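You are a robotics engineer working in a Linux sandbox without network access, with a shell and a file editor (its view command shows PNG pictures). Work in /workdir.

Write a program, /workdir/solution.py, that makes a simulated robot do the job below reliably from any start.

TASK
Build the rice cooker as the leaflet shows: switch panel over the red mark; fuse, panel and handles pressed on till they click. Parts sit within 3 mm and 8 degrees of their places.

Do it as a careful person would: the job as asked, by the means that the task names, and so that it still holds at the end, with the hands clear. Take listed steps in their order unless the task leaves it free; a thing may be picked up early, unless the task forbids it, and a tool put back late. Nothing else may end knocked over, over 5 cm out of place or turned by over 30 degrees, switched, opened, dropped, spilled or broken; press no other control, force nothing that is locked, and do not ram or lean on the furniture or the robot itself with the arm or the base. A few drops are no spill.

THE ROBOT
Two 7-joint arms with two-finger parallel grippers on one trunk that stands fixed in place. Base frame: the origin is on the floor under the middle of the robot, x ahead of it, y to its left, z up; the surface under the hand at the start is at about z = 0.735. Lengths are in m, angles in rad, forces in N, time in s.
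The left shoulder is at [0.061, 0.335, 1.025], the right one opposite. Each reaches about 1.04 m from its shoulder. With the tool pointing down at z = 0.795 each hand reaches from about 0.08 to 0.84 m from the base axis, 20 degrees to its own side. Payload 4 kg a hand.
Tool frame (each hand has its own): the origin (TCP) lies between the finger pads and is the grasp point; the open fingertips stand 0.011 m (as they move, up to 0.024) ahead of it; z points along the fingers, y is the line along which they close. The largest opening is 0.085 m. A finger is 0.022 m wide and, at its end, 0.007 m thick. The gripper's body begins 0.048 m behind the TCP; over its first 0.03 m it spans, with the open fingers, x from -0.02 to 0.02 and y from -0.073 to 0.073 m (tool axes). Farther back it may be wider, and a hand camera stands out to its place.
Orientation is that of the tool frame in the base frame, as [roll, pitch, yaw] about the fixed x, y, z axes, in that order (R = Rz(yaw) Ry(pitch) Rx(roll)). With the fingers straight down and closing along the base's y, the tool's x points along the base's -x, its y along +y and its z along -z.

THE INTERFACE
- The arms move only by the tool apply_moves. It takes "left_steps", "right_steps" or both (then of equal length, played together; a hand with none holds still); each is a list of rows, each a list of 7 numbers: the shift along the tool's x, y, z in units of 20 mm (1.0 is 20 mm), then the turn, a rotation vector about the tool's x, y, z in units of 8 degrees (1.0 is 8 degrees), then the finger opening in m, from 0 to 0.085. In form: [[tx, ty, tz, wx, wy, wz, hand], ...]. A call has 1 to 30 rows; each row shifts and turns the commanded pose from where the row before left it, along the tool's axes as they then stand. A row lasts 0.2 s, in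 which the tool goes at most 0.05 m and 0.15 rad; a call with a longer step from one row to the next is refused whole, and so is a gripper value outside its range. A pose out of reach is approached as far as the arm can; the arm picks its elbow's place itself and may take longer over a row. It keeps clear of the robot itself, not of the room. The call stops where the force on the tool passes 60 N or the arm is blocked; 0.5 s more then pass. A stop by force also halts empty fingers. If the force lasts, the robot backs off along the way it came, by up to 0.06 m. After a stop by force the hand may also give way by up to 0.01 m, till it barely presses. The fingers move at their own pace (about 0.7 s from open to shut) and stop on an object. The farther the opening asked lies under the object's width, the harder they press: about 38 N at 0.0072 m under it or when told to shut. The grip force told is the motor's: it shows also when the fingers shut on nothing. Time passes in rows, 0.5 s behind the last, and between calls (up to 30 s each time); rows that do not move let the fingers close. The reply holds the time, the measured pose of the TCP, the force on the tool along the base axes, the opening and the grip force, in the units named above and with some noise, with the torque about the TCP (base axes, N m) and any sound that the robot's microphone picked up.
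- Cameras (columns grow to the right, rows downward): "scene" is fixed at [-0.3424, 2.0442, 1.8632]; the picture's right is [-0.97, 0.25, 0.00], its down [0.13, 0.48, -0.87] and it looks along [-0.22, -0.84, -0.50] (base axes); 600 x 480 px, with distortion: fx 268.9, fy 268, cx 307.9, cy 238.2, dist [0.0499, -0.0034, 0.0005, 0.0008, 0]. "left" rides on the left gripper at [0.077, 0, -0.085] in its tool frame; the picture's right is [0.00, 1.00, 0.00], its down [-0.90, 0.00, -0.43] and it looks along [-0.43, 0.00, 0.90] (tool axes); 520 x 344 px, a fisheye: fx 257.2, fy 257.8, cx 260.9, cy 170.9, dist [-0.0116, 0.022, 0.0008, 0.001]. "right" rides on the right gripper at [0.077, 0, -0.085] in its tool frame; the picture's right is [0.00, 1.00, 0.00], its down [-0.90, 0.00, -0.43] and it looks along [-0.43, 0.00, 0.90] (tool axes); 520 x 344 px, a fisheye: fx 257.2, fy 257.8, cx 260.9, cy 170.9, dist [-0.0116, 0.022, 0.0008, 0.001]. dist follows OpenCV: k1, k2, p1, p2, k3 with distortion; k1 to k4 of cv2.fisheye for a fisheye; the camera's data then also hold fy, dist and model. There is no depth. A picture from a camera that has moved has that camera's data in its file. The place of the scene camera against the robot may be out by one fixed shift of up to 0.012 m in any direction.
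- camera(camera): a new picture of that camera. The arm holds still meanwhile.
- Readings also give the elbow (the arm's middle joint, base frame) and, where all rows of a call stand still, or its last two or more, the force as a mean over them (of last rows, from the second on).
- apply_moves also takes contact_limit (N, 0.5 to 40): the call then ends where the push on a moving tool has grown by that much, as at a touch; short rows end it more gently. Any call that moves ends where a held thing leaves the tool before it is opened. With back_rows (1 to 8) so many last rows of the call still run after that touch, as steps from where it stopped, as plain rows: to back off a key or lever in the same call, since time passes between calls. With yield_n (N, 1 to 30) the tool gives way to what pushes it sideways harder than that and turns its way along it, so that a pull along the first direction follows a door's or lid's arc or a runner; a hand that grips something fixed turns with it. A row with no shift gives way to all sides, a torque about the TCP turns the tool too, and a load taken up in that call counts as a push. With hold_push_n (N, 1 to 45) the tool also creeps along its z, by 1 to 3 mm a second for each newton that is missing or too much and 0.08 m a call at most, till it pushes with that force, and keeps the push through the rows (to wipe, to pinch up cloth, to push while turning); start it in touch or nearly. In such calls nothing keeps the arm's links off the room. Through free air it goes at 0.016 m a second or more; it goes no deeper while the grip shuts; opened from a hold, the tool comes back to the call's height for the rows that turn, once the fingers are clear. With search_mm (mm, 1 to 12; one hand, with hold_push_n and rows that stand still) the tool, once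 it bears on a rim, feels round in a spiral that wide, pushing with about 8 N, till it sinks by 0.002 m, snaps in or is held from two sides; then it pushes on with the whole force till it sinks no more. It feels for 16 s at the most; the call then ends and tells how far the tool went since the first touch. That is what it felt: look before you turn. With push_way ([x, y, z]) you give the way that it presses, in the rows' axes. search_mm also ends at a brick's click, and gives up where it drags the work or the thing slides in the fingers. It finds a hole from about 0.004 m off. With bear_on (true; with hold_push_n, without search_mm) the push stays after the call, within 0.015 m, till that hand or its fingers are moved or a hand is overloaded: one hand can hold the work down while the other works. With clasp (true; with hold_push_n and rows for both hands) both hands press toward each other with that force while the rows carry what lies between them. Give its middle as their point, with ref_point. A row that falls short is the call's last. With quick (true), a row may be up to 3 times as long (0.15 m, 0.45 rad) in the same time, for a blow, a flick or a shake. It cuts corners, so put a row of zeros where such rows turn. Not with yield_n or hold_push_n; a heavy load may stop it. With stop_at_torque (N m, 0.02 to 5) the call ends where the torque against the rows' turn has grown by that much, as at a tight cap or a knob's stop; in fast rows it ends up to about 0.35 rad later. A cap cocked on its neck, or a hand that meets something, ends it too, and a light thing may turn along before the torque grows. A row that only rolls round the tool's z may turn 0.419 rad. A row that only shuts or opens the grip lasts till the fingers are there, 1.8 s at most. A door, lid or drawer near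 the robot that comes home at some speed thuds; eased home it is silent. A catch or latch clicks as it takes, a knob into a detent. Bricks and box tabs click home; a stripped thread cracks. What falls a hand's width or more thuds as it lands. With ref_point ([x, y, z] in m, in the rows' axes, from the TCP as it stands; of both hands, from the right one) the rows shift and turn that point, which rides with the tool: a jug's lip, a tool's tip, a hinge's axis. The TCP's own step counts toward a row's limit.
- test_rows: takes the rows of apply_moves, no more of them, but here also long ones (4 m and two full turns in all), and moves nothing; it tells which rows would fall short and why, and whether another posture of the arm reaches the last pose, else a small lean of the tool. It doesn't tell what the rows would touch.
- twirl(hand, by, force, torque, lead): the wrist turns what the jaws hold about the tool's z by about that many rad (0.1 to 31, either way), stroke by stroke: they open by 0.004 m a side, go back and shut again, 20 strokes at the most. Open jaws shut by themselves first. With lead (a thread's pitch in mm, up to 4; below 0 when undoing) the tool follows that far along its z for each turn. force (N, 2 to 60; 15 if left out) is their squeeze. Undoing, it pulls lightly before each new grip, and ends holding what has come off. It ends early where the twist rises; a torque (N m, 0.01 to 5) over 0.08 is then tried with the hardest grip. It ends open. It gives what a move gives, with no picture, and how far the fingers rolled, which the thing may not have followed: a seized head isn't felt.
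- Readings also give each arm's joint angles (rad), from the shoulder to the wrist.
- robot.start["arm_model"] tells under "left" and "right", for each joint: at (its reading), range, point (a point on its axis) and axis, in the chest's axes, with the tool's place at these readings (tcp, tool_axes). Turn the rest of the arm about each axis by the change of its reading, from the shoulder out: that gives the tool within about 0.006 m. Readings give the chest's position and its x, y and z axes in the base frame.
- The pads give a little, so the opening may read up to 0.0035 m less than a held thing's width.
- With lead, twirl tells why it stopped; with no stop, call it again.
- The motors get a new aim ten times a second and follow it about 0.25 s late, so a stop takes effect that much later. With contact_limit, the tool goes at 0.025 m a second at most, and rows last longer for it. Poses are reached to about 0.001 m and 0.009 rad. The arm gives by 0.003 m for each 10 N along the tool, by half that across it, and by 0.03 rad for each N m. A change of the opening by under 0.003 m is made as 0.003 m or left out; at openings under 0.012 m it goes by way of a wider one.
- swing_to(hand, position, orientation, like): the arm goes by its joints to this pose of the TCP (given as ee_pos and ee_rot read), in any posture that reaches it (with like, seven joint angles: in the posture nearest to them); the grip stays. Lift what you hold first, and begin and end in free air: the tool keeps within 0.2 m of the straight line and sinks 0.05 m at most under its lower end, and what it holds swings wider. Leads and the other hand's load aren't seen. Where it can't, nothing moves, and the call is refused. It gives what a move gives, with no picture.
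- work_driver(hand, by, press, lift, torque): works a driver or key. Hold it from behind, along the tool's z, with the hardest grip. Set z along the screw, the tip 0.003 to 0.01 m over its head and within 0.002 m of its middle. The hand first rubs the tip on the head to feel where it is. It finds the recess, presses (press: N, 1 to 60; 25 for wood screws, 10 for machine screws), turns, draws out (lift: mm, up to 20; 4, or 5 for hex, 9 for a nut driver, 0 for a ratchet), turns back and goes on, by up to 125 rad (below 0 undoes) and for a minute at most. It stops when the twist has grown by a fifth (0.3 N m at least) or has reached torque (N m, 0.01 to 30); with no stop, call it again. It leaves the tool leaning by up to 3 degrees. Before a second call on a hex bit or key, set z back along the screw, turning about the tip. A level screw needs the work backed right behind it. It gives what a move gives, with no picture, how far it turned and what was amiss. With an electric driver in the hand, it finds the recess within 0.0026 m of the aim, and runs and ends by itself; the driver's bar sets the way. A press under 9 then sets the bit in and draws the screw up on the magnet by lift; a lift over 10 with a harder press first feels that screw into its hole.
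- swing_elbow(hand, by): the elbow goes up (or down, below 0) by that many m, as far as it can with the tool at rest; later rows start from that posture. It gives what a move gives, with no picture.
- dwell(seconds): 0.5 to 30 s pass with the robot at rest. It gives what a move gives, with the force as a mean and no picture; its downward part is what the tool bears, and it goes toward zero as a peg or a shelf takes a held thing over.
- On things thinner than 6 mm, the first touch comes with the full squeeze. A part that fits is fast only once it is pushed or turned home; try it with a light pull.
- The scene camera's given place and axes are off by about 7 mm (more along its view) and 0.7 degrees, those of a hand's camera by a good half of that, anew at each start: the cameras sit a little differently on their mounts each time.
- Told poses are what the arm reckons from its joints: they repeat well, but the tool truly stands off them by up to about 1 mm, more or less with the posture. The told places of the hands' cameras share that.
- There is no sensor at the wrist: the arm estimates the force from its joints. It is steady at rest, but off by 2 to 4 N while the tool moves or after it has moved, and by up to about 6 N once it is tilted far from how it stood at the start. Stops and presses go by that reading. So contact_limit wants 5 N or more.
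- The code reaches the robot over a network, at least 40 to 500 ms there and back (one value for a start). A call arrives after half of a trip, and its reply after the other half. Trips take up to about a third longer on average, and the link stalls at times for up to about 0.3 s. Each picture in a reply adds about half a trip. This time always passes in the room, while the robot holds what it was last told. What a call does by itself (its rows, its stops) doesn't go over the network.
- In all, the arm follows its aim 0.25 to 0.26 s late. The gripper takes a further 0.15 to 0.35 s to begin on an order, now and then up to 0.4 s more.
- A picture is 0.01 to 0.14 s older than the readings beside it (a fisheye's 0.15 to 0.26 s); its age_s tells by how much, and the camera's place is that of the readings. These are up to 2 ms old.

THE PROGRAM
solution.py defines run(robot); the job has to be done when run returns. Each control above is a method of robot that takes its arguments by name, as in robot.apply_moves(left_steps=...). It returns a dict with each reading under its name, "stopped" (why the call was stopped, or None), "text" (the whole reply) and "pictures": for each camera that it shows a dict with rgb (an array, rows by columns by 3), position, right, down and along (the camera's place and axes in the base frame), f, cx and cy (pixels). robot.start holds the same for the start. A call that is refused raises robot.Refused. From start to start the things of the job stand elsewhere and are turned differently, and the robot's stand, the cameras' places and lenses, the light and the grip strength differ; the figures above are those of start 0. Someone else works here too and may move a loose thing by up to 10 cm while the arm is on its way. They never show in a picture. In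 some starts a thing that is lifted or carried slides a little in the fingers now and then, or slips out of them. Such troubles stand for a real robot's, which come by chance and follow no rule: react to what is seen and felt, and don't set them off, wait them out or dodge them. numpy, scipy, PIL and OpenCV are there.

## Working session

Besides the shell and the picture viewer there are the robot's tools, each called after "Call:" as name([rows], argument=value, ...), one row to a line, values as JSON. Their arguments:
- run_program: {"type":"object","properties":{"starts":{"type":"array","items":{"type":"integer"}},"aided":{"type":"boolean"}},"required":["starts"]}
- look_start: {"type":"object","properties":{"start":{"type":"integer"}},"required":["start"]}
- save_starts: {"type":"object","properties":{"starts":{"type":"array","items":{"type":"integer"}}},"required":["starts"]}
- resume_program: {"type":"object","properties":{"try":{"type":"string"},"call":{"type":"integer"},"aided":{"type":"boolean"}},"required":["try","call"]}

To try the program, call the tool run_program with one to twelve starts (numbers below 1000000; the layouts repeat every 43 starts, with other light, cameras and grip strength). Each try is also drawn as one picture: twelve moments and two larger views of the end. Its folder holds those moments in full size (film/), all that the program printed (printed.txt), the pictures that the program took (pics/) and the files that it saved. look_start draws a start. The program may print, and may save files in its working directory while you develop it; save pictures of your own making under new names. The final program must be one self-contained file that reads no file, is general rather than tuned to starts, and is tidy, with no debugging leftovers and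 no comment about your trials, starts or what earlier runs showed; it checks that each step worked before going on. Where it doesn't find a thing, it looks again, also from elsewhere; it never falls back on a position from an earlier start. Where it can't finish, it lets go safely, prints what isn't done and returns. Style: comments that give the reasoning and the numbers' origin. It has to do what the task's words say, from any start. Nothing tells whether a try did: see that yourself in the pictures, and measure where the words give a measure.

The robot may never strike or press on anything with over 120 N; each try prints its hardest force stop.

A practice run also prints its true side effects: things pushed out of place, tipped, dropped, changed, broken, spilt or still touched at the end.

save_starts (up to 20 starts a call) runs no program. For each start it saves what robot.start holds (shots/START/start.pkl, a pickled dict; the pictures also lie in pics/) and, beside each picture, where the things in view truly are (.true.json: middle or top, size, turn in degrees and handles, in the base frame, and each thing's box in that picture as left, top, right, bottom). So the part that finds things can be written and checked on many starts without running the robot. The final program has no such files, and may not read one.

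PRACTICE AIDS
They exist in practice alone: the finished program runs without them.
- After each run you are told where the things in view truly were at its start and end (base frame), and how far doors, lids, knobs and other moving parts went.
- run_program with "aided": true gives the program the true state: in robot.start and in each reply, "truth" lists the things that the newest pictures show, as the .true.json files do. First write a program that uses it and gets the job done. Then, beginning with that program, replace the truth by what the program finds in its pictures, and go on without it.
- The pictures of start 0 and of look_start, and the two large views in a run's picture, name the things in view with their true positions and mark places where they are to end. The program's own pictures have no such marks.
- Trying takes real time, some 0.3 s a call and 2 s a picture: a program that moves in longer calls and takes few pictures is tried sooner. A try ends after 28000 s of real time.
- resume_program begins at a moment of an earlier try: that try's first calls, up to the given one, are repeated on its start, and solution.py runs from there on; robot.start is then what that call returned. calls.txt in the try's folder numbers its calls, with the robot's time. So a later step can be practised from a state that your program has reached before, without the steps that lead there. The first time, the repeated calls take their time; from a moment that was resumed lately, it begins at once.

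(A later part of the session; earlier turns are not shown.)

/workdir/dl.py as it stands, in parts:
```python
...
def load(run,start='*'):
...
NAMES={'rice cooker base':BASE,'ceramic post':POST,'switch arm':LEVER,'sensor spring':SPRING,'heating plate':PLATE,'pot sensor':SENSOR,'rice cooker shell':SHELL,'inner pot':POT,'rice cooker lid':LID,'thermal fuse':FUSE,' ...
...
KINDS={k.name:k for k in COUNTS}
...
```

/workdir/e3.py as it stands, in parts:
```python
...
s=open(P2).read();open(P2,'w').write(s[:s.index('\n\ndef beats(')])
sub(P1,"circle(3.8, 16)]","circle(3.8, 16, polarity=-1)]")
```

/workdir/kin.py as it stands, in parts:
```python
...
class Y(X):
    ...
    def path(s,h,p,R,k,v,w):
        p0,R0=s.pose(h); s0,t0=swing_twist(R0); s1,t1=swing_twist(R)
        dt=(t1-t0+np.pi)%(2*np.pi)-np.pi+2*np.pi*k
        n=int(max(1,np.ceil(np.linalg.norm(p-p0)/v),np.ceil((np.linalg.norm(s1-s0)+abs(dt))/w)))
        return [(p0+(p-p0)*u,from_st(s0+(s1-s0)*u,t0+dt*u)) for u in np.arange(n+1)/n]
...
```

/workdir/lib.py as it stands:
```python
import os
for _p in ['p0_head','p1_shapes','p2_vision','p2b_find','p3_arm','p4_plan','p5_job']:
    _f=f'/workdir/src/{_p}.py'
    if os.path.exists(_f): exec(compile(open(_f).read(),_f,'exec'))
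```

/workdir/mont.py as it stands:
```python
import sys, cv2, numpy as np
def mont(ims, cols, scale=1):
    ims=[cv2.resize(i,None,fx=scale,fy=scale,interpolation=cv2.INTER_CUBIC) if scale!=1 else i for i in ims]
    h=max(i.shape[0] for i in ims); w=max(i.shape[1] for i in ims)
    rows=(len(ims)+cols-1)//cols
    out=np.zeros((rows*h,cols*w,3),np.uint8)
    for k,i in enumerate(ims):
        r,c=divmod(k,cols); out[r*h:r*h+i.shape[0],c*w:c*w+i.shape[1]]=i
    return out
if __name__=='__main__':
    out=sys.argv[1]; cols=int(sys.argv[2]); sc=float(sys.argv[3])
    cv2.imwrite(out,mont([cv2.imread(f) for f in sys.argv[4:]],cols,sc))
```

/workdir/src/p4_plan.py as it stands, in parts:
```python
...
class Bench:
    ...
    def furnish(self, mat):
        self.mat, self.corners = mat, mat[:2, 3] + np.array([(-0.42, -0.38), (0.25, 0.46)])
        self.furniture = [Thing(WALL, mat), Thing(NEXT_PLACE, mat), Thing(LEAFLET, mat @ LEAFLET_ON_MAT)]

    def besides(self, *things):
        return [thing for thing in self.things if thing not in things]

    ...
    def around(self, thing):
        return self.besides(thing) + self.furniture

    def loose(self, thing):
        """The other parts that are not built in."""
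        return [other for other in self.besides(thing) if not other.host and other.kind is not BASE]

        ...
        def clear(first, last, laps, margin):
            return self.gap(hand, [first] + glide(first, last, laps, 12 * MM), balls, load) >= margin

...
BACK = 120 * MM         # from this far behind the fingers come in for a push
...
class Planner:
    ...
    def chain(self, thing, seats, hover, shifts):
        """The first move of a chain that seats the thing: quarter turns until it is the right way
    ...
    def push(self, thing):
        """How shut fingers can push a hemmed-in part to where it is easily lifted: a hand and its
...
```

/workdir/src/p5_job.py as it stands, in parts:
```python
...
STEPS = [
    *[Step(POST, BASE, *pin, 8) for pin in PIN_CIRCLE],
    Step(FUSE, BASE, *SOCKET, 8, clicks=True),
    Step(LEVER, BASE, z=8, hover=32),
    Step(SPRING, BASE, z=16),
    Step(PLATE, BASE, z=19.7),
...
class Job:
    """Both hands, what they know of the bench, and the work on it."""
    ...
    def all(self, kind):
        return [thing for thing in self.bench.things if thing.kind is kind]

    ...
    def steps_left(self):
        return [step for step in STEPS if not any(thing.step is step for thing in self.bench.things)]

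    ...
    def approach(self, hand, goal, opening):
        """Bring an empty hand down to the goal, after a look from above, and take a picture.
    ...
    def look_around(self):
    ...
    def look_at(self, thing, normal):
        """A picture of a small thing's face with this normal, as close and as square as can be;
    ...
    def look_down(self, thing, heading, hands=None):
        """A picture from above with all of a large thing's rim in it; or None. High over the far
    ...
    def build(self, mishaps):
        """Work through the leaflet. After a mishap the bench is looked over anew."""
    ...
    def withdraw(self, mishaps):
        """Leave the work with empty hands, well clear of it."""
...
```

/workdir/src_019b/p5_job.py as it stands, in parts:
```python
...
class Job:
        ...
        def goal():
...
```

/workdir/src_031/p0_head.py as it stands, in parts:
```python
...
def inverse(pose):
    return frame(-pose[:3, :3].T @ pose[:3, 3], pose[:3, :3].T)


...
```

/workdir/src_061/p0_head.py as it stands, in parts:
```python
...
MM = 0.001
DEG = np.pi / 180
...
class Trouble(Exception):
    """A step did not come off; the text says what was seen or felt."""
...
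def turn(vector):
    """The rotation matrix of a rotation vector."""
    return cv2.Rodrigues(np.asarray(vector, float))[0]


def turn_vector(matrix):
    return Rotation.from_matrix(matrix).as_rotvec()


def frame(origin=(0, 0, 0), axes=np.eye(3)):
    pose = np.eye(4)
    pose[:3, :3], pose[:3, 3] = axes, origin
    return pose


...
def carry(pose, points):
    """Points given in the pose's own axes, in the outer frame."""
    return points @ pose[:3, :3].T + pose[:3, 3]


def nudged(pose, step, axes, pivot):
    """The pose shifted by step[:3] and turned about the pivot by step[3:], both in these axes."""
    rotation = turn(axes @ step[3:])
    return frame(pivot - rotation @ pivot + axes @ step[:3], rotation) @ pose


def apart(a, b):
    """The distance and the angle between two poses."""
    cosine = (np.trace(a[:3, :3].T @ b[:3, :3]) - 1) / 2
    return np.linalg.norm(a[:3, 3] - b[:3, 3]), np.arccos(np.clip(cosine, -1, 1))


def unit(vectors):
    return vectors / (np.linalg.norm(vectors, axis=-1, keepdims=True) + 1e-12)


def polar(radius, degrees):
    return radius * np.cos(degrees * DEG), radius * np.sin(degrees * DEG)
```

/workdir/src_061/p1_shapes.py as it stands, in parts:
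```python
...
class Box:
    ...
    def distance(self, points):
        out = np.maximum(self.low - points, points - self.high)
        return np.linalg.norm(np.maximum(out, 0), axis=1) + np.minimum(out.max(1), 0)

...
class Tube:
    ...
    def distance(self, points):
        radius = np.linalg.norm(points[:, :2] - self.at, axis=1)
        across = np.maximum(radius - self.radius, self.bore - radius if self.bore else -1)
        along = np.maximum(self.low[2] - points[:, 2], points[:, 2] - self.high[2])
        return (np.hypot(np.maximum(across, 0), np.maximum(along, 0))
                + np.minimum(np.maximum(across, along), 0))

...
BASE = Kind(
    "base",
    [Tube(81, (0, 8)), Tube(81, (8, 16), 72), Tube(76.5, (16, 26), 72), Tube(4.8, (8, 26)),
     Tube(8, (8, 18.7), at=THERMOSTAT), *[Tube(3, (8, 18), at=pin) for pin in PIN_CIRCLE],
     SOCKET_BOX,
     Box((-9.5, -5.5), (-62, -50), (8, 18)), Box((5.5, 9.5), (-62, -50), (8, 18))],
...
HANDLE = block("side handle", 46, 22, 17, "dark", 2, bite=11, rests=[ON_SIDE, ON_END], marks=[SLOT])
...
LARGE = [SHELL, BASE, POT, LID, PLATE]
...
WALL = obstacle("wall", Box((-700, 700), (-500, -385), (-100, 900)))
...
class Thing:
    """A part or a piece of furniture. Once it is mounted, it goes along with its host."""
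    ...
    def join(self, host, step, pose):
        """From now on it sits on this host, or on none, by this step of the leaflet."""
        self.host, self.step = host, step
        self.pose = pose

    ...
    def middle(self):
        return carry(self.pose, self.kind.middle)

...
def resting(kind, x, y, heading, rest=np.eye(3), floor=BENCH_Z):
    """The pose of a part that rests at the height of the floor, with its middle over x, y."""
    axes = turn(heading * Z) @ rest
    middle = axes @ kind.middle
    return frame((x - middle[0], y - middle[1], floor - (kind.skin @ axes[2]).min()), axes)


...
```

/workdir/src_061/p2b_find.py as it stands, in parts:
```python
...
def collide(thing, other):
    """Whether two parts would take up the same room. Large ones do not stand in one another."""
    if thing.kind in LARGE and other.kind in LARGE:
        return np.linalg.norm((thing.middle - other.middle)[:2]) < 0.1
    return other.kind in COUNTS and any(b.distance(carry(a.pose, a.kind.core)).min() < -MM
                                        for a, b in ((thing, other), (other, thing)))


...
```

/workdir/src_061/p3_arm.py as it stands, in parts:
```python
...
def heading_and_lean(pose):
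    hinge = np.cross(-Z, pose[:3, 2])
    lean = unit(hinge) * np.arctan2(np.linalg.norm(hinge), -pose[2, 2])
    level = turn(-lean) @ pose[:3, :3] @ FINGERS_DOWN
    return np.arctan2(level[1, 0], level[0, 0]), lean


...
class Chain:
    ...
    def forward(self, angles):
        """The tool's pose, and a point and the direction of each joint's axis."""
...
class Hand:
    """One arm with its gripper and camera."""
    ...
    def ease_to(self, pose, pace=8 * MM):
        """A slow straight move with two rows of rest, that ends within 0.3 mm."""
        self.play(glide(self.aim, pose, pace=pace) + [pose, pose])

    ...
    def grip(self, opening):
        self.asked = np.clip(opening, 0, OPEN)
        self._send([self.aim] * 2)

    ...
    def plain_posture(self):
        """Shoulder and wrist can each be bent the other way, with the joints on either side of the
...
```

```bash
cd /workdir && cat > dry.py <<'E'
"""Kinematic dry run of the whole job: perception is replaced by the model itself plus a little noise."""
import sys,glob,pickle,time,builtins,os
os.environ['OMP_NUM_THREADS']=os.environ['OPENBLAS_NUM_THREADS']='1'
from dl import *
cv2.setNumThreads(1)
def layouts():
    if os.path.exists('v/layouts.pkl'): out=pickle.load(open('v/layouts.pkl','rb'))
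    else: out={}
    n=len(out)
    for d in sorted(glob.glob('runs/0[4-9][0-9]_start*'),reverse=True):
        st=int(d.split('start')[1])
        if st%43 in out or not os.path.exists(d+'/snaps.pkl'): continue
        S=pickle.load(open(d+'/snaps.pkl','rb'))
        if not S or S[min(S)]['step']!=0 or len(S[min(S)]['things'])!=15: continue
        snap=S[min(S)]; L=pickle.load(open(d+'/log.pkl','rb'))
        T={}
        for n_,k,r in L[:25]:
            for t in r.get('truth') or []:
                if t['name'] in NAMES: T.setdefault((t['name'],*np.round(t['centre'],2)),t)
        if not T: continue
        things=[]
        for name,pose,*_ in snap['things']:
            th=Thing(KINDS[name],pose)
            t=min((t for t in T.values() if NAMES[t['name']] is th.kind),key=lambda t:np.linalg.norm(t['centre']-th.middle))
            if th.kind.marks:
                want=turn((t['yaw']+90*(th.kind is HANDLE))*DEG*Z)@turn(t['tilt']*DEG*X)
                opts=[pose@nudged(np.eye(4),np.r_[0,0,0,np.pi*a],np.eye(3),th.kind.middle) for a in (0*X,X,Y,Z)]
                pose=min(opts,key=lambda p:apart(p,frame(axes=want))[1])
            things.append((name,pose))
        out[st%43]=dict(start=snap['start'],mat=snap['mat'],things=things,eyes=[h[2] for h in snap['hands']])
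    if len(out)>n: pickle.dump(out,open('v/layouts.pkl','wb'))
    return out
class Fake:
    def __init__(s,start): s.start=start
def solve(chain,angles,pose,n=3,up=0):
    for _ in range(n):
        tool,points,axes=chain.forward(angles)
        miss=np.r_[pose[:3,3]-tool[:3,3],turn_vector(pose[:3,:3]@tool[:3,:3].T)]
        J=np.c_[np.cross(axes,tool[:3,3]-points),axes]
        angles=angles+J@np.linalg.solve(J.T@J+1e-4*np.eye(6),miss)
        null=np.linalg.svd(J.T)[2][-1]
        over=angles-np.clip(angles,chain.limits[:,0]+.02,chain.limits[:,1]-.02)
        if np.any(over): angles=angles-null*np.clip((null@over)/max((null**2)@(over!=0),1e-3),-.1,.1)
        elif up:
            g=np.r_[np.cross(axes[:3],points[3]-points[:3])[:,2],0,0,0,0]@null
            angles=angles+null*np.clip(g*4,-.1,.1)
        angles=np.clip(angles,*chain.limits.T)
    return angles
def _send(self,poses,**o):
    for p in poses: self.angles=solve(self.chain,self.angles,p,2)
    self.angles=solve(self.chain,self.angles,poses[-1],4)
    d,a=apart(self.chain.forward(self.angles)[0],poses[-1])
    if d>3*MM or a>1.5*DEG: print(f'!! {self.side} falls short {d/MM:.0f} mm {a/DEG:.0f} deg',np.round(self.angles,2))
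    self.pose=self.aim=poses[-1]; self.stopped=None; self.opening=self.asked if not self.load else self.width
    if self.load: self.load.pose=self.pose@self.hold
def lift_elbow(self,allowed=60*MM):
    elbow,wrist=self.chain.forward(self.angles)[1][[3,5]]-self.chain.shoulder
    if abs(elbow@unit(np.cross(wrist,Z)))>allowed: self.angles=solve(self.chain,solve(self.chain,self.angles,self.aim,25,1),self.aim)
def untwist(self): self.angles=self.plain_posture()
_look=Hand.look
def look(self,reply=None): return _look(self,self.robot.start)
Hand._send,Hand.lift_elbow,Hand.untwist,Hand.look=_send,lift_elbow,untwist,look
Hand.holds=lambda self:True
def jitter(t,s=.5*MM):
    if not t.host: t.pose=nudged(t.pose,np.r_[R.normal(0,s,2),0,0,0,R.normal(0,.5*DEG)],np.eye(3),t.middle)
def free(job,t,gap=3*MM):
    p=carry(inverse(job.bench.mat),t.middle); pts=carry(t.pose,t.kind.skin)
    return (-.42+t.kind.reach<p[0]<.2 and -.37<p[1]<.42 and not any(collide(t,o) for o in job.bench.besides(t))
            and all(o.distance(pts).min()>(gap if o.kind is not WALL else -8*MM) for o in job.around(t))
            and all(np.linalg.norm((o.middle-t.middle)[:2])>o.kind.high[0]*.9 for o in job.bench.besides(t) if o.kind in LARGE))
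def displace(job,t,lo,hi,tumble=False,centre=None):
    p=t.pose; c=t.middle if centre is None else centre
    for _ in range(200):
        xy=c[:2]+polar(R.uniform(lo,hi),R.uniform(0,360))
        t.pose=resting(t.kind,*xy,R.uniform(0,6.28),t.kind.rests[R.integers(len(t.kind.rests))]) if tumble else frame((*(xy-t.middle[:2]),0))@t.pose
        if free(job,t): print('  ** moved',t.kind.name,np.round(c[:2]/MM),np.round(t.middle/MM),np.round(t.pose[2,:3])); return True
        t.pose=p
def take_stock(self):
    self.look_around()
    for t in ALL:
        if t not in self.bench.things:
            t.pose=resting(t.kind,*t.middle[:2],R.uniform(0,6.28)); self.bench.things.append(t)
        jitter(t)
def locate(self,t,shot):
    jitter(t,.3*MM)
    if PLAN['move'] and len(STEPS)-len(self.steps_left())>=PLAN['move'][0] and t.kind is not BASE:
        PLAN['move']=None
        if displace(self,t if R.random()<.6 else R.choice(self.bench.loose(None)),.05,.1): raise Trouble('moved')
def refit_load(self,hand,shot):
    t=hand.load; t.pose=hand.pose@hand.hold
    if R.random()<PLAN['slip'] and t.kind is not BASE and displace(self,t,0,.06 if t.kind not in LARGE else .02,True):
        hand.load=None; hand.opening=hand.asked; raise Trouble('slipped')
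def read_faces_(self,t):
    normals=[side*t.pose[:3,:3]@m.normal for m in t.kind.marks for side in (1,-1)]
    for n in sorted(normals,key=lambda n:(abs(n[2])>.5,n[0])):
        if not t.faces_known and self.look_at(t,n): t.faces_known=True
    if not t.faces_known: print('  faces unread',t.kind.name,np.round(t.middle/MM))
def offset(self,t,g):
    n=sum(self.look_down(t,h) is not None for h in (90,-90))
    if not n: raise Trouble(f'the {t.kind.name} cannot be seen from above')
    if n<2: print('!! one view only',t.kind.name)
    self.flip=not getattr(self,'flip',False)
    return np.r_[polar(2.7*MM*self.flip,R.uniform(0,360)),0]
_shove=Job.shove
def shove(self,t,way,l):
    ok=_shove(self,t,way,l)
    if not ok: print('!! no shove',t.kind.name,np.round(way,1)); self.flip=False
    return ok
def push_clear(self,t):
    hand,poses=self.planner.push(t) or (None,None)
    print('  push',hand is not None)
    if hand:
        self.approach(hand,poses[0]@frame(-BACK*Z),0); hand.ease_to(poses[0]); hand.play(poses); hand.ease_to(hand.aim@frame(-BACK*Z))
        t.pose=nudged(t.pose,np.r_[(poses[-1]-poses[0])[:3,3]*.9,0,0,R.normal(0,20*DEG)],np.eye(3),t.middle)
def gauge(self,hand,base):
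    if not hand.gauged: hand.gauged=self.look_down(base,90,[hand]) is not None
Job.take_stock,Job.locate,Job.refit_load,Job.read_faces,Job.offset,Job.shove,Job.push_clear,Job.gauge=take_stock,locate,refit_load,read_faces_,offset,shove,push_clear,gauge
Job.check_loose_things=lambda s,shot:None
Job.refit_host=lambda s,h,shot,screens=():None
Job.sits=lambda s,*a:True
Job.press_home=lambda s,*a:None
def tell(m,final):
    h,l=heading_and_lean(m.thing.pose@m.grip.pose)
    print(m.thing.kind.name,'SEAT' if final else 'down',m.hand.side,f'w{m.grip.width/MM:.0f} h{h/DEG:.0f} l{np.linalg.norm(l)/DEG:.0f}',np.round(m.thing.middle/MM),np.round(m.goal[:3,3]/MM))
snapshot=lambda *a:None
LINES=[]
def play(lay,seed,slip=.05):
    global R,PLAN,ALL,JOB
    R=np.random.default_rng([lay,seed]); D=LAY[lay]; LINES.clear()
    PLAN=dict(move=[R.choice([0,0,0,1,2,3,3,4,5,6,7,8,9,10,11,12,13])] if seed else None,slip=slip if seed else 0)
    JOB=job=Job(Fake(D['start'])); job.bench.furnish(frame((*R.normal(0,2*MM,2),0))@D['mat'])
    for h,e in zip(job.hands,D['eyes']): h.eye.error=e
    job.bench.things=[Thing(KINDS[n],p) for n,p in D['things']]; ALL=list(job.bench.things)
    job.take_stock()
    job.build((Trouble,)); job.withdraw((Trouble,))
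    return job
import lib,dl
for m in (lib,):
    m.tell,m.snapshot=tell,snapshot
lib.print=print=lambda *a,**k:LINES.append(' '.join(map(str,a)))
LAY=layouts()
if __name__=='__main__':
    seeds=eval(sys.argv[1]); lays=eval(sys.argv[2]) if len(sys.argv)>2 else sorted(LAY)
    os.makedirs('v/dry',exist_ok=True)
    for seed in seeds:
        for lay in lays:
            t0=time.time()
            try: left=[s.kind.name for s in play(lay,seed).steps_left()]
            except Exception:
                import traceback; LINES.append(traceback.format_exc()); left=['CRASH']
            open(f'v/dry/{lay}_{seed}.txt','w').write('\n'.join(LINES))
            odd=Counter(l.split(';')[0][:60] for l in LINES if l.startswith('!!') or 'looking again' in l and not l.startswith(('moved','slipped')))
            builtins.print(lay,seed,f'{time.time()-t0:.0f}s',sum(' down ' in l for l in LINES),'FAIL '+left[0] if left else 'ok',dict(odd) or '',flush=True)
E
timeout 550 python dry.py "[0]" "[39,42,0]"; cat v/dry/39_0.txt | grep -v lower | head -50
```

```text
39 0 85s 5 ok 
42 0 20s 5 ok 
0 0 17s 3 ok 
ceramic post SEAT right w15 h89 l0 [ 515. -314.  746.] [ 699. -211.  743.]
ceramic post SEAT right w15 h91 l0 [ 484. -164.  746.] [ 635. -178.  743.]
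ceramic post SEAT right w15 h90 l0 [428. -65. 746.] [ 638. -250.  743.]
thermal fuse down left w26 h-179 l55 [ 539. -202.  741.] [410.  -9. 735.]
thermal fuse SEAT right w12 h90 l0 [410.  -9. 743.] [ 681. -250.  743.]
switch arm SEAT right w9 h36 l7 [ 452. -217.  739.] [ 657. -213.  743.]
sensor spring SEAT right w16 h1 l0 [ 524. -130.  741.] [ 657. -213.  751.]
heating plate SEAT left w52 h-139 l21 [506. 103. 744.] [ 657. -213.  755.]
pot sensor SEAT right w25 h30 l14 [ 806. -262.  743.] [ 657. -213.  768.]
switch panel down right w56 h113 l0 [ 686. -345.  743.] [384. -20. 743.]
shell SEAT right w5 h76 l14 [761.  30. 785.] [ 657. -213.  751.]
  shove right 0 0
side handle down right w22 h-170 l7 [ 806. -322.  743.] [550.  -9. 735.]
side handle SEAT right w46 h99 l0 [550. -10. 743.] [ 660. -308.  821.]
  shove right 0 0
side handle down right w22 h11 l14 [ 787. -176.  743.] [630.  -9. 735.]
side handle SEAT right w46 h100 l0 [630.  -9. 743.] [ 653. -118.  821.]
  shove right 0 0
switch panel down left w46 h-158 l35 [410.  -9. 743.] [410.  -9. 735.]
switch panel SEAT right w46 h-150 l7 [410.  -9. 763.] [ 565. -216.  759.]
  shove right 0 0
inner pot SEAT right w8 h-89 l15 [ 757. -467.  780.] [ 657. -213.  786.]
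  shove right 0 0
lid SEAT right w30 h-90 l0 [ 494. -443.  756.] [ 657. -213.  856.]
  shove right 0 0
```

```bash
cd /workdir && ls && wc -l src/*.py && cat e45.py && grep -n "def " src/p5_job.py src/p4_plan.py
```

```text
__pycache__
b.sh
build.py
cal.pkl
cal0.pkl
cal2.pkl
calls.py
dl.py
dry.py
e1.py
e10.py
e11.py
e12.py
e13.py
e14.py
e15.py
e16.py
e17.py
e18.py
e19.py
e2.py
e20.py
e21.py
e22.py
e23.py
e24.py
e25.py
e26.py
e27.py
e28.py
e29.py
e3.py
e30.py
e31.py
e32.py
e33.py
e34.py
e35.py
e36.py
e37.py
e38.py
e39.py
e4.py
e40.py
e41.py
e42.py
e43.py
e44.py
e45.py
e5.py
e6.py
e7.py
e8.py
e9.py
ed.py
f.py
fin.py
final.sh
fix_l0.npy
fix_r0.npy
g.sh
geo.py
jl.py
kin.py
lib.py
loads.pkl
m1.py
m2.py
m3.py
m4.py
m5.py
meas.py
mont.py
mounts.pkl
o1
o2
o3
o4
offs.pkl
pics
push.pkl
raw.py
resume.txt
rims.pkl
runs
see.py
see2.py
sheet.py
shots
show.sh
slots.pkl
solution.py
src
src_018b
src_019b
src_021b
src_025b
src_027b
src_031
src_032
src_033
src_035
src_041
src_051
src_052
src_054
src_056
src_058
src_061
start0
t1.py
t10.py
t100.py
t101.py
t102.py
t103.py
t104.py
t105.py
t106.py
t107.py
t108.py
t109.py
t11.py
t110.py
t111.py
t112.py
t113.py
t114.py
t115.py
t116.py
t117.py
t118.py
t119.py
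t12.py
t120.py
t121.py
t13.py
t14.py
t15.py
t16.py
t17.py
t18.py
t19.py
t2.py
t20.py
t21.py
t22.py
t23.py
t24.py
t25.py
t26.py
t27.py
t28.py
t29.py
t3.py
t30.py
t31.py
t32.py
t33.py
t34.py
t35.py
t36.py
t37.py
t38.py
t39.py
t4.py
t40.py
t41.py
t42.py
t43.py
t44.py
t45.py
t46.py
t47.py
t48.py
t49.py
t5.py
t50.py
t51.py
t52.py
t53.py
t54.py
t55.py
t56.py
t57.py
t58.py
t59.py
t6.py
t60.py
t61.py
t62.py
t63.py
t64.py
t65.py
t66.py
t67.py
t68.py
t7.py
t70.py
t71.py
t72.py
t73.py
t74.py
t75.py
t76.py
t77.py
t78.py
t79.py
t8.py
t80.py
t81.py
t82.py
t83.py
t84.py
t85.py
t86.py
t87.py
t88.py
t89.py
t9.py
t90.py
t91.py
t92.py
t93.py
t94.py
t95.py
t96.py
t97.py
t98.py
t99.py
tc.py
tf.py
tf2.py
tg.py
tm.py
tp.py
tq.py
tr.py
ts.py
tt.py
v
x_drop.py
x_hung.py
x_jam.py
x_old.py
xlib.py
   158 src/dev.py
    83 src/p0_head.py
   404 src/p1_shapes.py
   253 src/p2_vision.py
   306 src/p2b_find.py
   229 src/p3_arm.py
   440 src/p4_plan.py
   785 src/p5_job.py
    10 src/x.py
  2668 total
from ed import *
sub(P5, '''        """A picture from above with all of a large thing's rim in it; or None."""
        for hand, aside in itertools.product(hands or (self.right, self.left), (0, 30, -30, 60, -60)):
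            axes = tool_axes((heading + aside) * DEG)
''', '''        """A picture from above with all of a large thing's rim in it; or None. High over the far
        side of the bench, the hand has to lean to get there."""
        for lean, hand, aside in itertools.product((0, 8, 16), hands or (self.right, self.left),
                                                   (0, 30, -30, 60, -60)):
            axes = tool_axes((heading + aside) * DEG, -lean * DEG * Y)
''')
sub(P5, '''            axes = tool_axes(heading, lean * np.sign(radius) * np.cross(way, Z))
''', '''            axes = tool_axes(heading, lean * np.sign(radius) * np.cross(way, Z) + slant * way)
''')
sub(P5, '''        for lean, heading, hand in itertools.product((0, 8 * DEG, 16 * DEG), (along, along + np.pi),
                                                     (self.right, self.left)):
''', '''        slants, leans = np.radians((0, 8, -8, 16, -16)), np.radians((0, 8, 16))   # across and along the way
        for slant, lean, heading, hand in itertools.product(slants, leans, (along, along + np.pi),
                                                            (self.right, self.left)):
''')
sub(P5, '''round(lean / DEG))  #dev
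                return True''', '''round(lean / DEG), round(slant / DEG))  #dev
                return True''')
sub(P5, '''        for thing in self.all(HANDLE) + self.all(PANEL):
            self.read_faces(thing)
            for _ in range(3):
                with supposing(self.the(SHELL), seat):
                    if self.planner.liftable(thing, ROOMY):
                        break
                move = (next(self.planner.set_downs(thing, levelled(thing.pose)), None)
                        or self.planner.clearing(thing, lambda: self.planner.liftable(thing)))
''', '''        planner = self.planner
        for thing in self.all(HANDLE) + self.all(PANEL):
            self.read_faces(thing)
            for _ in range(3):
                with supposing(self.the(SHELL), seat):
                    if planner.liftable(thing, ROOMY) and planner.laying_aside(thing):
                        break
                move = planner.laying_aside(thing) or planner.clearing(thing, lambda: planner.liftable(thing))
''')
sub(P5, '''        move = next(self.planner.set_downs(thing, levelled(thing.pose)), None)
''', '''        move = self.planner.laying_aside(thing)
''')
sub(P5, '''        move = next(self.planner.set_downs(thing, np.eye(3)), None)
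''', '''        move = self.planner.laying_aside(thing)
''')
sub(P4, '''    def chain(self, thing, seats, hover, shifts):
''', '''    def laying_aside(self, thing):
        """The best move that lays the thing on a free spot with the same side up; or None."""
        return next(self.set_downs(thing, levelled(thing.pose)), None)

    def chain(self, thing, seats, hover, shifts):
''')
sub(P4, '''        self.bench, self.patience = bench, PATIENCE
''', '''        self.bench, self.patience, self.spare = bench, PATIENCE, SPARE
''')
sub(P4, '''        way = self.bench.way(hand, start, angles, above, *held)
        return way and self.bench.follow(hand, way[1], glide(above, end) + glide(end, above))
''', '''        way = self.bench.way(hand, start, angles, above, *held, spare=self.spare)
        return way and self.bench.follow(hand, way[1], glide(above, end) + glide(end, above), self.spare)
''')
sub(P4, '''    def next_move(self, thing, seats, hover):
        """Room is made first''', '''    def next_move(self, thing, seats, hover):
        """Only where nothing else is left does a plan go right up to the joints' limits."""
        move = self.first_move(thing, seats, hover)
        self.spare = 0
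        move = move or self.first_move(thing, seats, hover)
        self.spare = SPARE
        return move

    def first_move(self, thing, seats, hover):
        """Room is made first''')
src/p5_job.py:9:    def __init__(self, kind, host, x=0, y=0, z=0, degrees=0, hover=28, drop=0, clicks=False):
src/p5_job.py:51:def nearest_seat(thing, step, host):
src/p5_job.py:60:    def __init__(self, robot):
src/p5_job.py:68:    def all(self, kind):
src/p5_job.py:71:    def the(self, kind):
src/p5_job.py:76:    def steps_left(self):
src/p5_job.py:81:    def travel(self, hand, goal, feeling=False):
src/p5_job.py:95:    def park(self, hand):
src/p5_job.py:99:    def use(self, hand):
src/p5_job.py:103:    def limber(self, hand):
src/p5_job.py:115:    def approach(self, hand, goal, opening):
src/p5_job.py:128:    def find_bench(self):
src/p5_job.py:139:    def look_around(self):
src/p5_job.py:152:    def take_stock(self):
src/p5_job.py:175:    def still_there(self, thing, shots):
src/p5_job.py:195:    def landings(self, kind, shots):
src/p5_job.py:206:    def search(self, kind, shots, enough):
src/p5_job.py:234:    def check_loose_things(self, shot):
src/p5_job.py:251:    def look_at(self, thing, normal):
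src/p5_job.py:271:    def look_down(self, thing, heading, hands=None):
src/p5_job.py:282:    def gauge(self, hand, base):
src/p5_job.py:296:    def read_faces(self, thing):
src/p5_job.py:309:    def locate(self, thing, shot):
src/p5_job.py:322:    def refit_host(self, host, shot, screens=()):
src/p5_job.py:334:    def refit_load(self, hand, shot):
src/p5_job.py:358:    def slide(self, hand, shot):
src/p5_job.py:367:    def sits(self, thing, host, seat, shot):
src/p5_job.py:389:    def take(self, move):
src/p5_job.py:414:    def let_go(self, hand, thing):
src/p5_job.py:423:    def lower(self, hand, goal):
src/p5_job.py:431:    def set_down(self, hand, goal):
src/p5_job.py:445:    def put_back(self, hand):
src/p5_job.py:463:    def stand_up(self, hand, end, rest):
src/p5_job.py:478:    def shift(self, move):
src/p5_job.py:484:    def push_clear(self, thing):
src/p5_job.py:496:    def insert(self, hand, step, host, seat):
src/p5_job.py:499:        def over_seat(height):
src/p5_job.py:527:    def press_home(self, hand, host):
src/p5_job.py:539:    def seat(self, move, step, host):
src/p5_job.py:558:    def shove(self, thing, way, length):
src/p5_job.py:561:        def start():
src/p5_job.py:586:    def offset(self, thing, guide):
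src/p5_job.py:602:    def centre(self, thing, guide, allowed=CENTRED):
src/p5_job.py:615:    def turn_base(self):
src/p5_job.py:618:        def handy(pose):
src/p5_job.py:635:    def uncover(self, thing):
src/p5_job.py:645:    def pluck(self, step, host):
src/p5_job.py:665:    def make_way_for_shell(self, seat):
src/p5_job.py:678:    def mount(self, step):
src/p5_job.py:709:    def advance(self, thing, step, host):
src/p5_job.py:733:    def stand_clear(self, hand):
src/p5_job.py:746:    def build(self, mishaps):
src/p5_job.py:766:    def withdraw(self, mishaps):
src/p5_job.py:780:def run(robot):
src/p4_plan.py:14:    def __init__(self, hands):
src/p4_plan.py:18:    def furnish(self, mat):
src/p4_plan.py:22:    def besides(self, *things):
src/p4_plan.py:25:    def apart_from(self, thing):
src/p4_plan.py:29:    def around(self, thing):
src/p4_plan.py:32:    def loose(self, thing):
src/p4_plan.py:37:    def without(self, things):
src/p4_plan.py:45:    def above(self, x, y, z, heading):
src/p4_plan.py:49:    def home(self, hand):
src/p4_plan.py:54:    def gap(self, hand, poses, balls, ignore=None):
src/p4_plan.py:71:    def follow(self, hand, angles, poses, spare=SPARE, berth=WIDE_BERTH):
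src/p4_plan.py:80:    def way(self, hand, start, angles, goal, opening, load=None, hold=None, spare=SPARE, berth=WIDE_BERTH):
src/p4_plan.py:86:        def clear(first, last, laps, margin):
src/p4_plan.py:89:        def over(pose, level):
src/p4_plan.py:95:        def reached(first, last, laps):
src/p4_plan.py:137:def up_of(pose):
src/p4_plan.py:143:def levelled(pose):
src/p4_plan.py:149:def level_grips(kind, pinch, up):
src/p4_plan.py:164:def tipping_grips(kind, pinch, up, up_after):
src/p4_plan.py:174:def grips(kind, up, up_after):
src/p4_plan.py:201:def supposing(thing, pose):
src/p4_plan.py:213:    def __init__(self, bench):
src/p4_plan.py:216:    def crowding(self, hand, thing, pose, opening):
src/p4_plan.py:225:    def blindness(self, thing, pose, grip):
src/p4_plan.py:233:    def strain(self, hand, poses, hover):
src/p4_plan.py:238:    def within_reach(self, thing, pose, spare, crowded=np.inf):
src/p4_plan.py:245:    def liftable(self, thing, crowded=np.inf):
src/p4_plan.py:248:    def placeable(self, thing, seat):
src/p4_plan.py:254:    def visit(self, hand, start, angles, end, hover, *held):
src/p4_plan.py:260:    def moves(self, thing, goals, hover=HOVER, extra=0):
src/p4_plan.py:281:        def pick_crowding(hand, grip):
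src/p4_plan.py:287:        def lifted(hand, grip):
src/p4_plan.py:312:    def free_spots(self, thing):
src/p4_plan.py:335:    def set_downs(self, thing, rest):
src/p4_plan.py:342:    def laying_aside(self, thing):
src/p4_plan.py:346:    def chain(self, thing, seats, hover, shifts):
src/p4_plan.py:349:        def turns_left(axes):
src/p4_plan.py:369:    def clearing(self, thing, has_room):
src/p4_plan.py:371:        def has_room_without(others):
src/p4_plan.py:388:    def push(self, thing):
src/p4_plan.py:418:    def next_move(self, thing, seats, hover):
src/p4_plan.py:426:    def first_move(self, thing, seats, hover):
```

```bash
cd /workdir && cat dry.py
```

```text
"""Kinematic dry run of the whole job: perception is replaced by the model itself plus a little noise."""
import sys,glob,pickle,time,builtins,os
os.environ['OMP_NUM_THREADS']=os.environ['OPENBLAS_NUM_THREADS']='1'
from dl import *
cv2.setNumThreads(1)
def layouts():
    if os.path.exists('v/layouts.pkl'): out=pickle.load(open('v/layouts.pkl','rb'))
    else: out={}
    n=len(out)
    for d in sorted(glob.glob('runs/0[4-9][0-9]_start*'),reverse=True):
        st=int(d.split('start')[1])
        if st%43 in out or not os.path.exists(d+'/snaps.pkl'): continue
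        S=pickle.load(open(d+'/snaps.pkl','rb'))
        if not S or S[min(S)]['step']!=0 or len(S[min(S)]['things'])!=15: continue
        snap=S[min(S)]; L=pickle.load(open(d+'/log.pkl','rb'))
        T={}
        for n_,k,r in L[:25]:
            for t in r.get('truth') or []:
                if t['name'] in NAMES: T.setdefault((t['name'],*np.round(t['centre'],2)),t)
        if not T: continue
        things=[]
        for name,pose,*_ in snap['things']:
            th=Thing(KINDS[name],pose)
            t=min((t for t in T.values() if NAMES[t['name']] is th.kind),key=lambda t:np.linalg.norm(t['centre']-th.middle))
            if th.kind.marks:
                want=turn((t['yaw']+90*(th.kind is HANDLE))*DEG*Z)@turn(t['tilt']*DEG*X)
                opts=[pose@nudged(np.eye(4),np.r_[0,0,0,np.pi*a],np.eye(3),th.kind.middle) for a in (0*X,X,Y,Z)]
                pose=min(opts,key=lambda p:apart(p,frame(axes=want))[1])
            things.append((name,pose))
        out[st%43]=dict(start=snap['start'],mat=snap['mat'],things=things,eyes=[h[2] for h in snap['hands']])
    if len(out)>n: pickle.dump(out,open('v/layouts.pkl','wb'))
    return out
class Fake:
    def __init__(s,start): s.start=start
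def solve(chain,angles,pose,n=3,up=0):
    for _ in range(n):
        tool,points,axes=chain.forward(angles)
        miss=np.r_[pose[:3,3]-tool[:3,3],turn_vector(pose[:3,:3]@tool[:3,:3].T)]
        J=np.c_[np.cross(axes,tool[:3,3]-points),axes]
        angles=angles+J@np.linalg.solve(J.T@J+1e-4*np.eye(6),miss)
        null=np.linalg.svd(J.T)[2][-1]
        over=angles-np.clip(angles,chain.limits[:,0]+.02,chain.limits[:,1]-.02)
        if np.any(over): angles=angles-null*np.clip((null@over)/max((null**2)@(over!=0),1e-3),-.1,.1)
        elif up:
            g=np.r_[np.cross(axes[:3],points[3]-points[:3])[:,2],0,0,0,0]@null
            angles=angles+null*np.clip(g*4,-.1,.1)
        angles=np.clip(angles,*chain.limits.T)
    return angles
def _send(self,poses,**o):
    for p in poses: self.angles=solve(self.chain,self.angles,p,2)
    self.angles=solve(self.chain,self.angles,poses[-1],4)
    d,a=apart(self.chain.forward(self.angles)[0],poses[-1])
    if d>3*MM or a>1.5*DEG: print(f'!! {self.side} falls short {d/MM:.0f} mm {a/DEG:.0f} deg',np.round(self.angles,2))
    self.pose=self.aim=poses[-1]; self.stopped=None; self.opening=self.asked if not self.load else self.width
    if self.load: self.load.pose=self.pose@self.hold
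def lift_elbow(self,allowed=60*MM):
    elbow,wrist=self.chain.forward(self.angles)[1][[3,5]]-self.chain.shoulder
    if abs(elbow@unit(np.cross(wrist,Z)))>allowed: self.angles=solve(self.chain,solve(self.chain,self.angles,self.aim,25,1),self.aim)
def untwist(self): self.angles=self.plain_posture()
_look=Hand.look
def look(self,reply=None): return _look(self,self.robot.start)
Hand._send,Hand.lift_elbow,Hand.untwist,Hand.look=_send,lift_elbow,untwist,look
Hand.holds=lambda self:True
def jitter(t,s=.5*MM):
    if not t.host: t.pose=nudged(t.pose,np.r_[R.normal(0,s,2),0,0,0,R.normal(0,.5*DEG)],np.eye(3),t.middle)
def free(job,t,gap=3*MM):
    p=carry(inverse(job.bench.mat),t.middle); pts=carry(t.pose,t.kind.skin)
    return (-.42+t.kind.reach<p[0]<.2 and -.37<p[1]<.42 and not any(collide(t,o) for o in job.bench.besides(t))
            and all(o.distance(pts).min()>(gap if o.kind is not WALL else -8*MM) for o in job.around(t))
            and all(np.linalg.norm((o.middle-t.middle)[:2])>o.kind.high[0]*.9 for o in job.bench.besides(t) if o.kind in LARGE))
def displace(job,t,lo,hi,tumble=False,centre=None):
    p=t.pose; c=t.middle if centre is None else centre
    for _ in range(200):
        xy=c[:2]+polar(R.uniform(lo,hi),R.uniform(0,360))
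        t.pose=resting(t.kind,*xy,R.uniform(0,6.28),t.kind.rests[R.integers(len(t.kind.rests))]) if tumble else frame((*(xy-t.middle[:2]),0))@t.pose
        if free(job,t): print('  ** moved',t.kind.name,np.round(c[:2]/MM),np.round(t.middle/MM),np.round(t.pose[2,:3])); return True
        t.pose=p
def take_stock(self):
    self.look_around()
    for t in ALL:
        if t not in self.bench.things:
            t.pose=resting(t.kind,*t.middle[:2],R.uniform(0,6.28)); self.bench.things.append(t)
        jitter(t)
def locate(self,t,shot):
    jitter(t,.3*MM)
    if PLAN['move'] and len(STEPS)-len(self.steps_left())>=PLAN['move'][0] and t.kind is not BASE:
        PLAN['move']=None
        if displace(self,t if R.random()<.6 else R.choice(self.bench.loose(None)),.05,.1): raise Trouble('moved')
def refit_load(self,hand,shot):
    t=hand.load; t.pose=hand.pose@hand.hold
    if R.random()<PLAN['slip'] and t.kind is not BASE and displace(self,t,0,.06 if t.kind not in LARGE else .02,True):
        hand.load=None; hand.opening=hand.asked; raise Trouble('slipped')
def read_faces_(self,t):
    normals=[side*t.pose[:3,:3]@m.normal for m in t.kind.marks for side in (1,-1)]
    for n in sorted(normals,key=lambda n:(abs(n[2])>.5,n[0])):
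        if not t.faces_known and self.look_at(t,n): t.faces_known=True
    if not t.faces_known: print('  faces unread',t.kind.name,np.round(t.middle/MM))
def offset(self,t,g):
    n=sum(self.look_down(t,h) is not None for h in (90,-90))
    if not n: raise Trouble(f'the {t.kind.name} cannot be seen from above')
    if n<2: print('!! one view only',t.kind.name)
    self.flip=not getattr(self,'flip',False)
    return np.r_[polar(2.7*MM*self.flip,R.uniform(0,360)),0]
_shove=Job.shove
def shove(self,t,way,l):
    ok=_shove(self,t,way,l)
    if not ok: print('!! no shove',t.kind.name,np.round(way,1)); self.flip=False
    return ok
def push_clear(self,t):
    hand,poses=self.planner.push(t) or (None,None)
    print('  push',hand is not None)
    if hand:
        self.approach(hand,poses[0]@frame(-BACK*Z),0); hand.ease_to(poses[0]); hand.play(poses); hand.ease_to(hand.aim@frame(-BACK*Z))
        t.pose=nudged(t.pose,np.r_[(poses[-1]-poses[0])[:3,3]*.9,0,0,R.normal(0,20*DEG)],np.eye(3),t.middle)
def gauge(self,hand,base):
    if not hand.gauged: hand.gauged=self.look_down(base,90,[hand]) is not None
Job.take_stock,Job.locate,Job.refit_load,Job.read_faces,Job.offset,Job.shove,Job.push_clear,Job.gauge=take_stock,locate,refit_load,read_faces_,offset,shove,push_clear,gauge
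Job.check_loose_things=lambda s,shot:None
Job.refit_host=lambda s,h,shot,screens=():None
Job.sits=lambda s,*a:True
Job.press_home=lambda s,*a:None
def tell(m,final):
    h,l=heading_and_lean(m.thing.pose@m.grip.pose)
    print(m.thing.kind.name,'SEAT' if final else 'down',m.hand.side,f'w{m.grip.width/MM:.0f} h{h/DEG:.0f} l{np.linalg.norm(l)/DEG:.0f}',np.round(m.thing.middle/MM),np.round(m.goal[:3,3]/MM))
snapshot=lambda *a:None
LINES=[]
def play(lay,seed,slip=.05):
    global R,PLAN,ALL,JOB
    R=np.random.default_rng([lay,seed]); D=LAY[lay]; LINES.clear()
    PLAN=dict(move=[R.choice([0,0,0,1,2,3,3,4,5,6,7,8,9,10,11,12,13])] if seed else None,slip=slip if seed else 0)
    JOB=job=Job(Fake(D['start'])); job.bench.furnish(frame((*R.normal(0,2*MM,2),0))@D['mat'])
    for h,e in zip(job.hands,D['eyes']): h.eye.error=e
    job.bench.things=[Thing(KINDS[n],p) for n,p in D['things']]; ALL=list(job.bench.things)
    job.take_stock()
    job.build((Trouble,)); job.withdraw((Trouble,))
    return job
import lib,dl
for m in (lib,):
    m.tell,m.snapshot=tell,snapshot
lib.print=print=lambda *a,**k:LINES.append(' '.join(map(str,a)))
LAY=layouts()
if __name__=='__main__':
    seeds=eval(sys.argv[1]); lays=eval(sys.argv[2]) if len(sys.argv)>2 else sorted(LAY)
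    os.makedirs('v/dry',exist_ok=True)
    for seed in seeds:
        for lay in lays:
            t0=time.time()
            try: left=[s.kind.name for s in play(lay,seed).steps_left()]
            except Exception:
                import traceback; LINES.append(traceback.format_exc()); left=['CRASH']
            open(f'v/dry/{lay}_{seed}.txt','w').write('\n'.join(LINES))
            odd=Counter(l.split(';')[0][:60] for l in LINES if l.startswith('!!') or 'looking again' in l and not l.startswith(('moved','slipped')))
            builtins.print(lay,seed,f'{time.time()-t0:.0f}s',sum(' down ' in l for l in LINES),'FAIL '+left[0] if left else 'ok',dict(odd) or '',flush=True)
```

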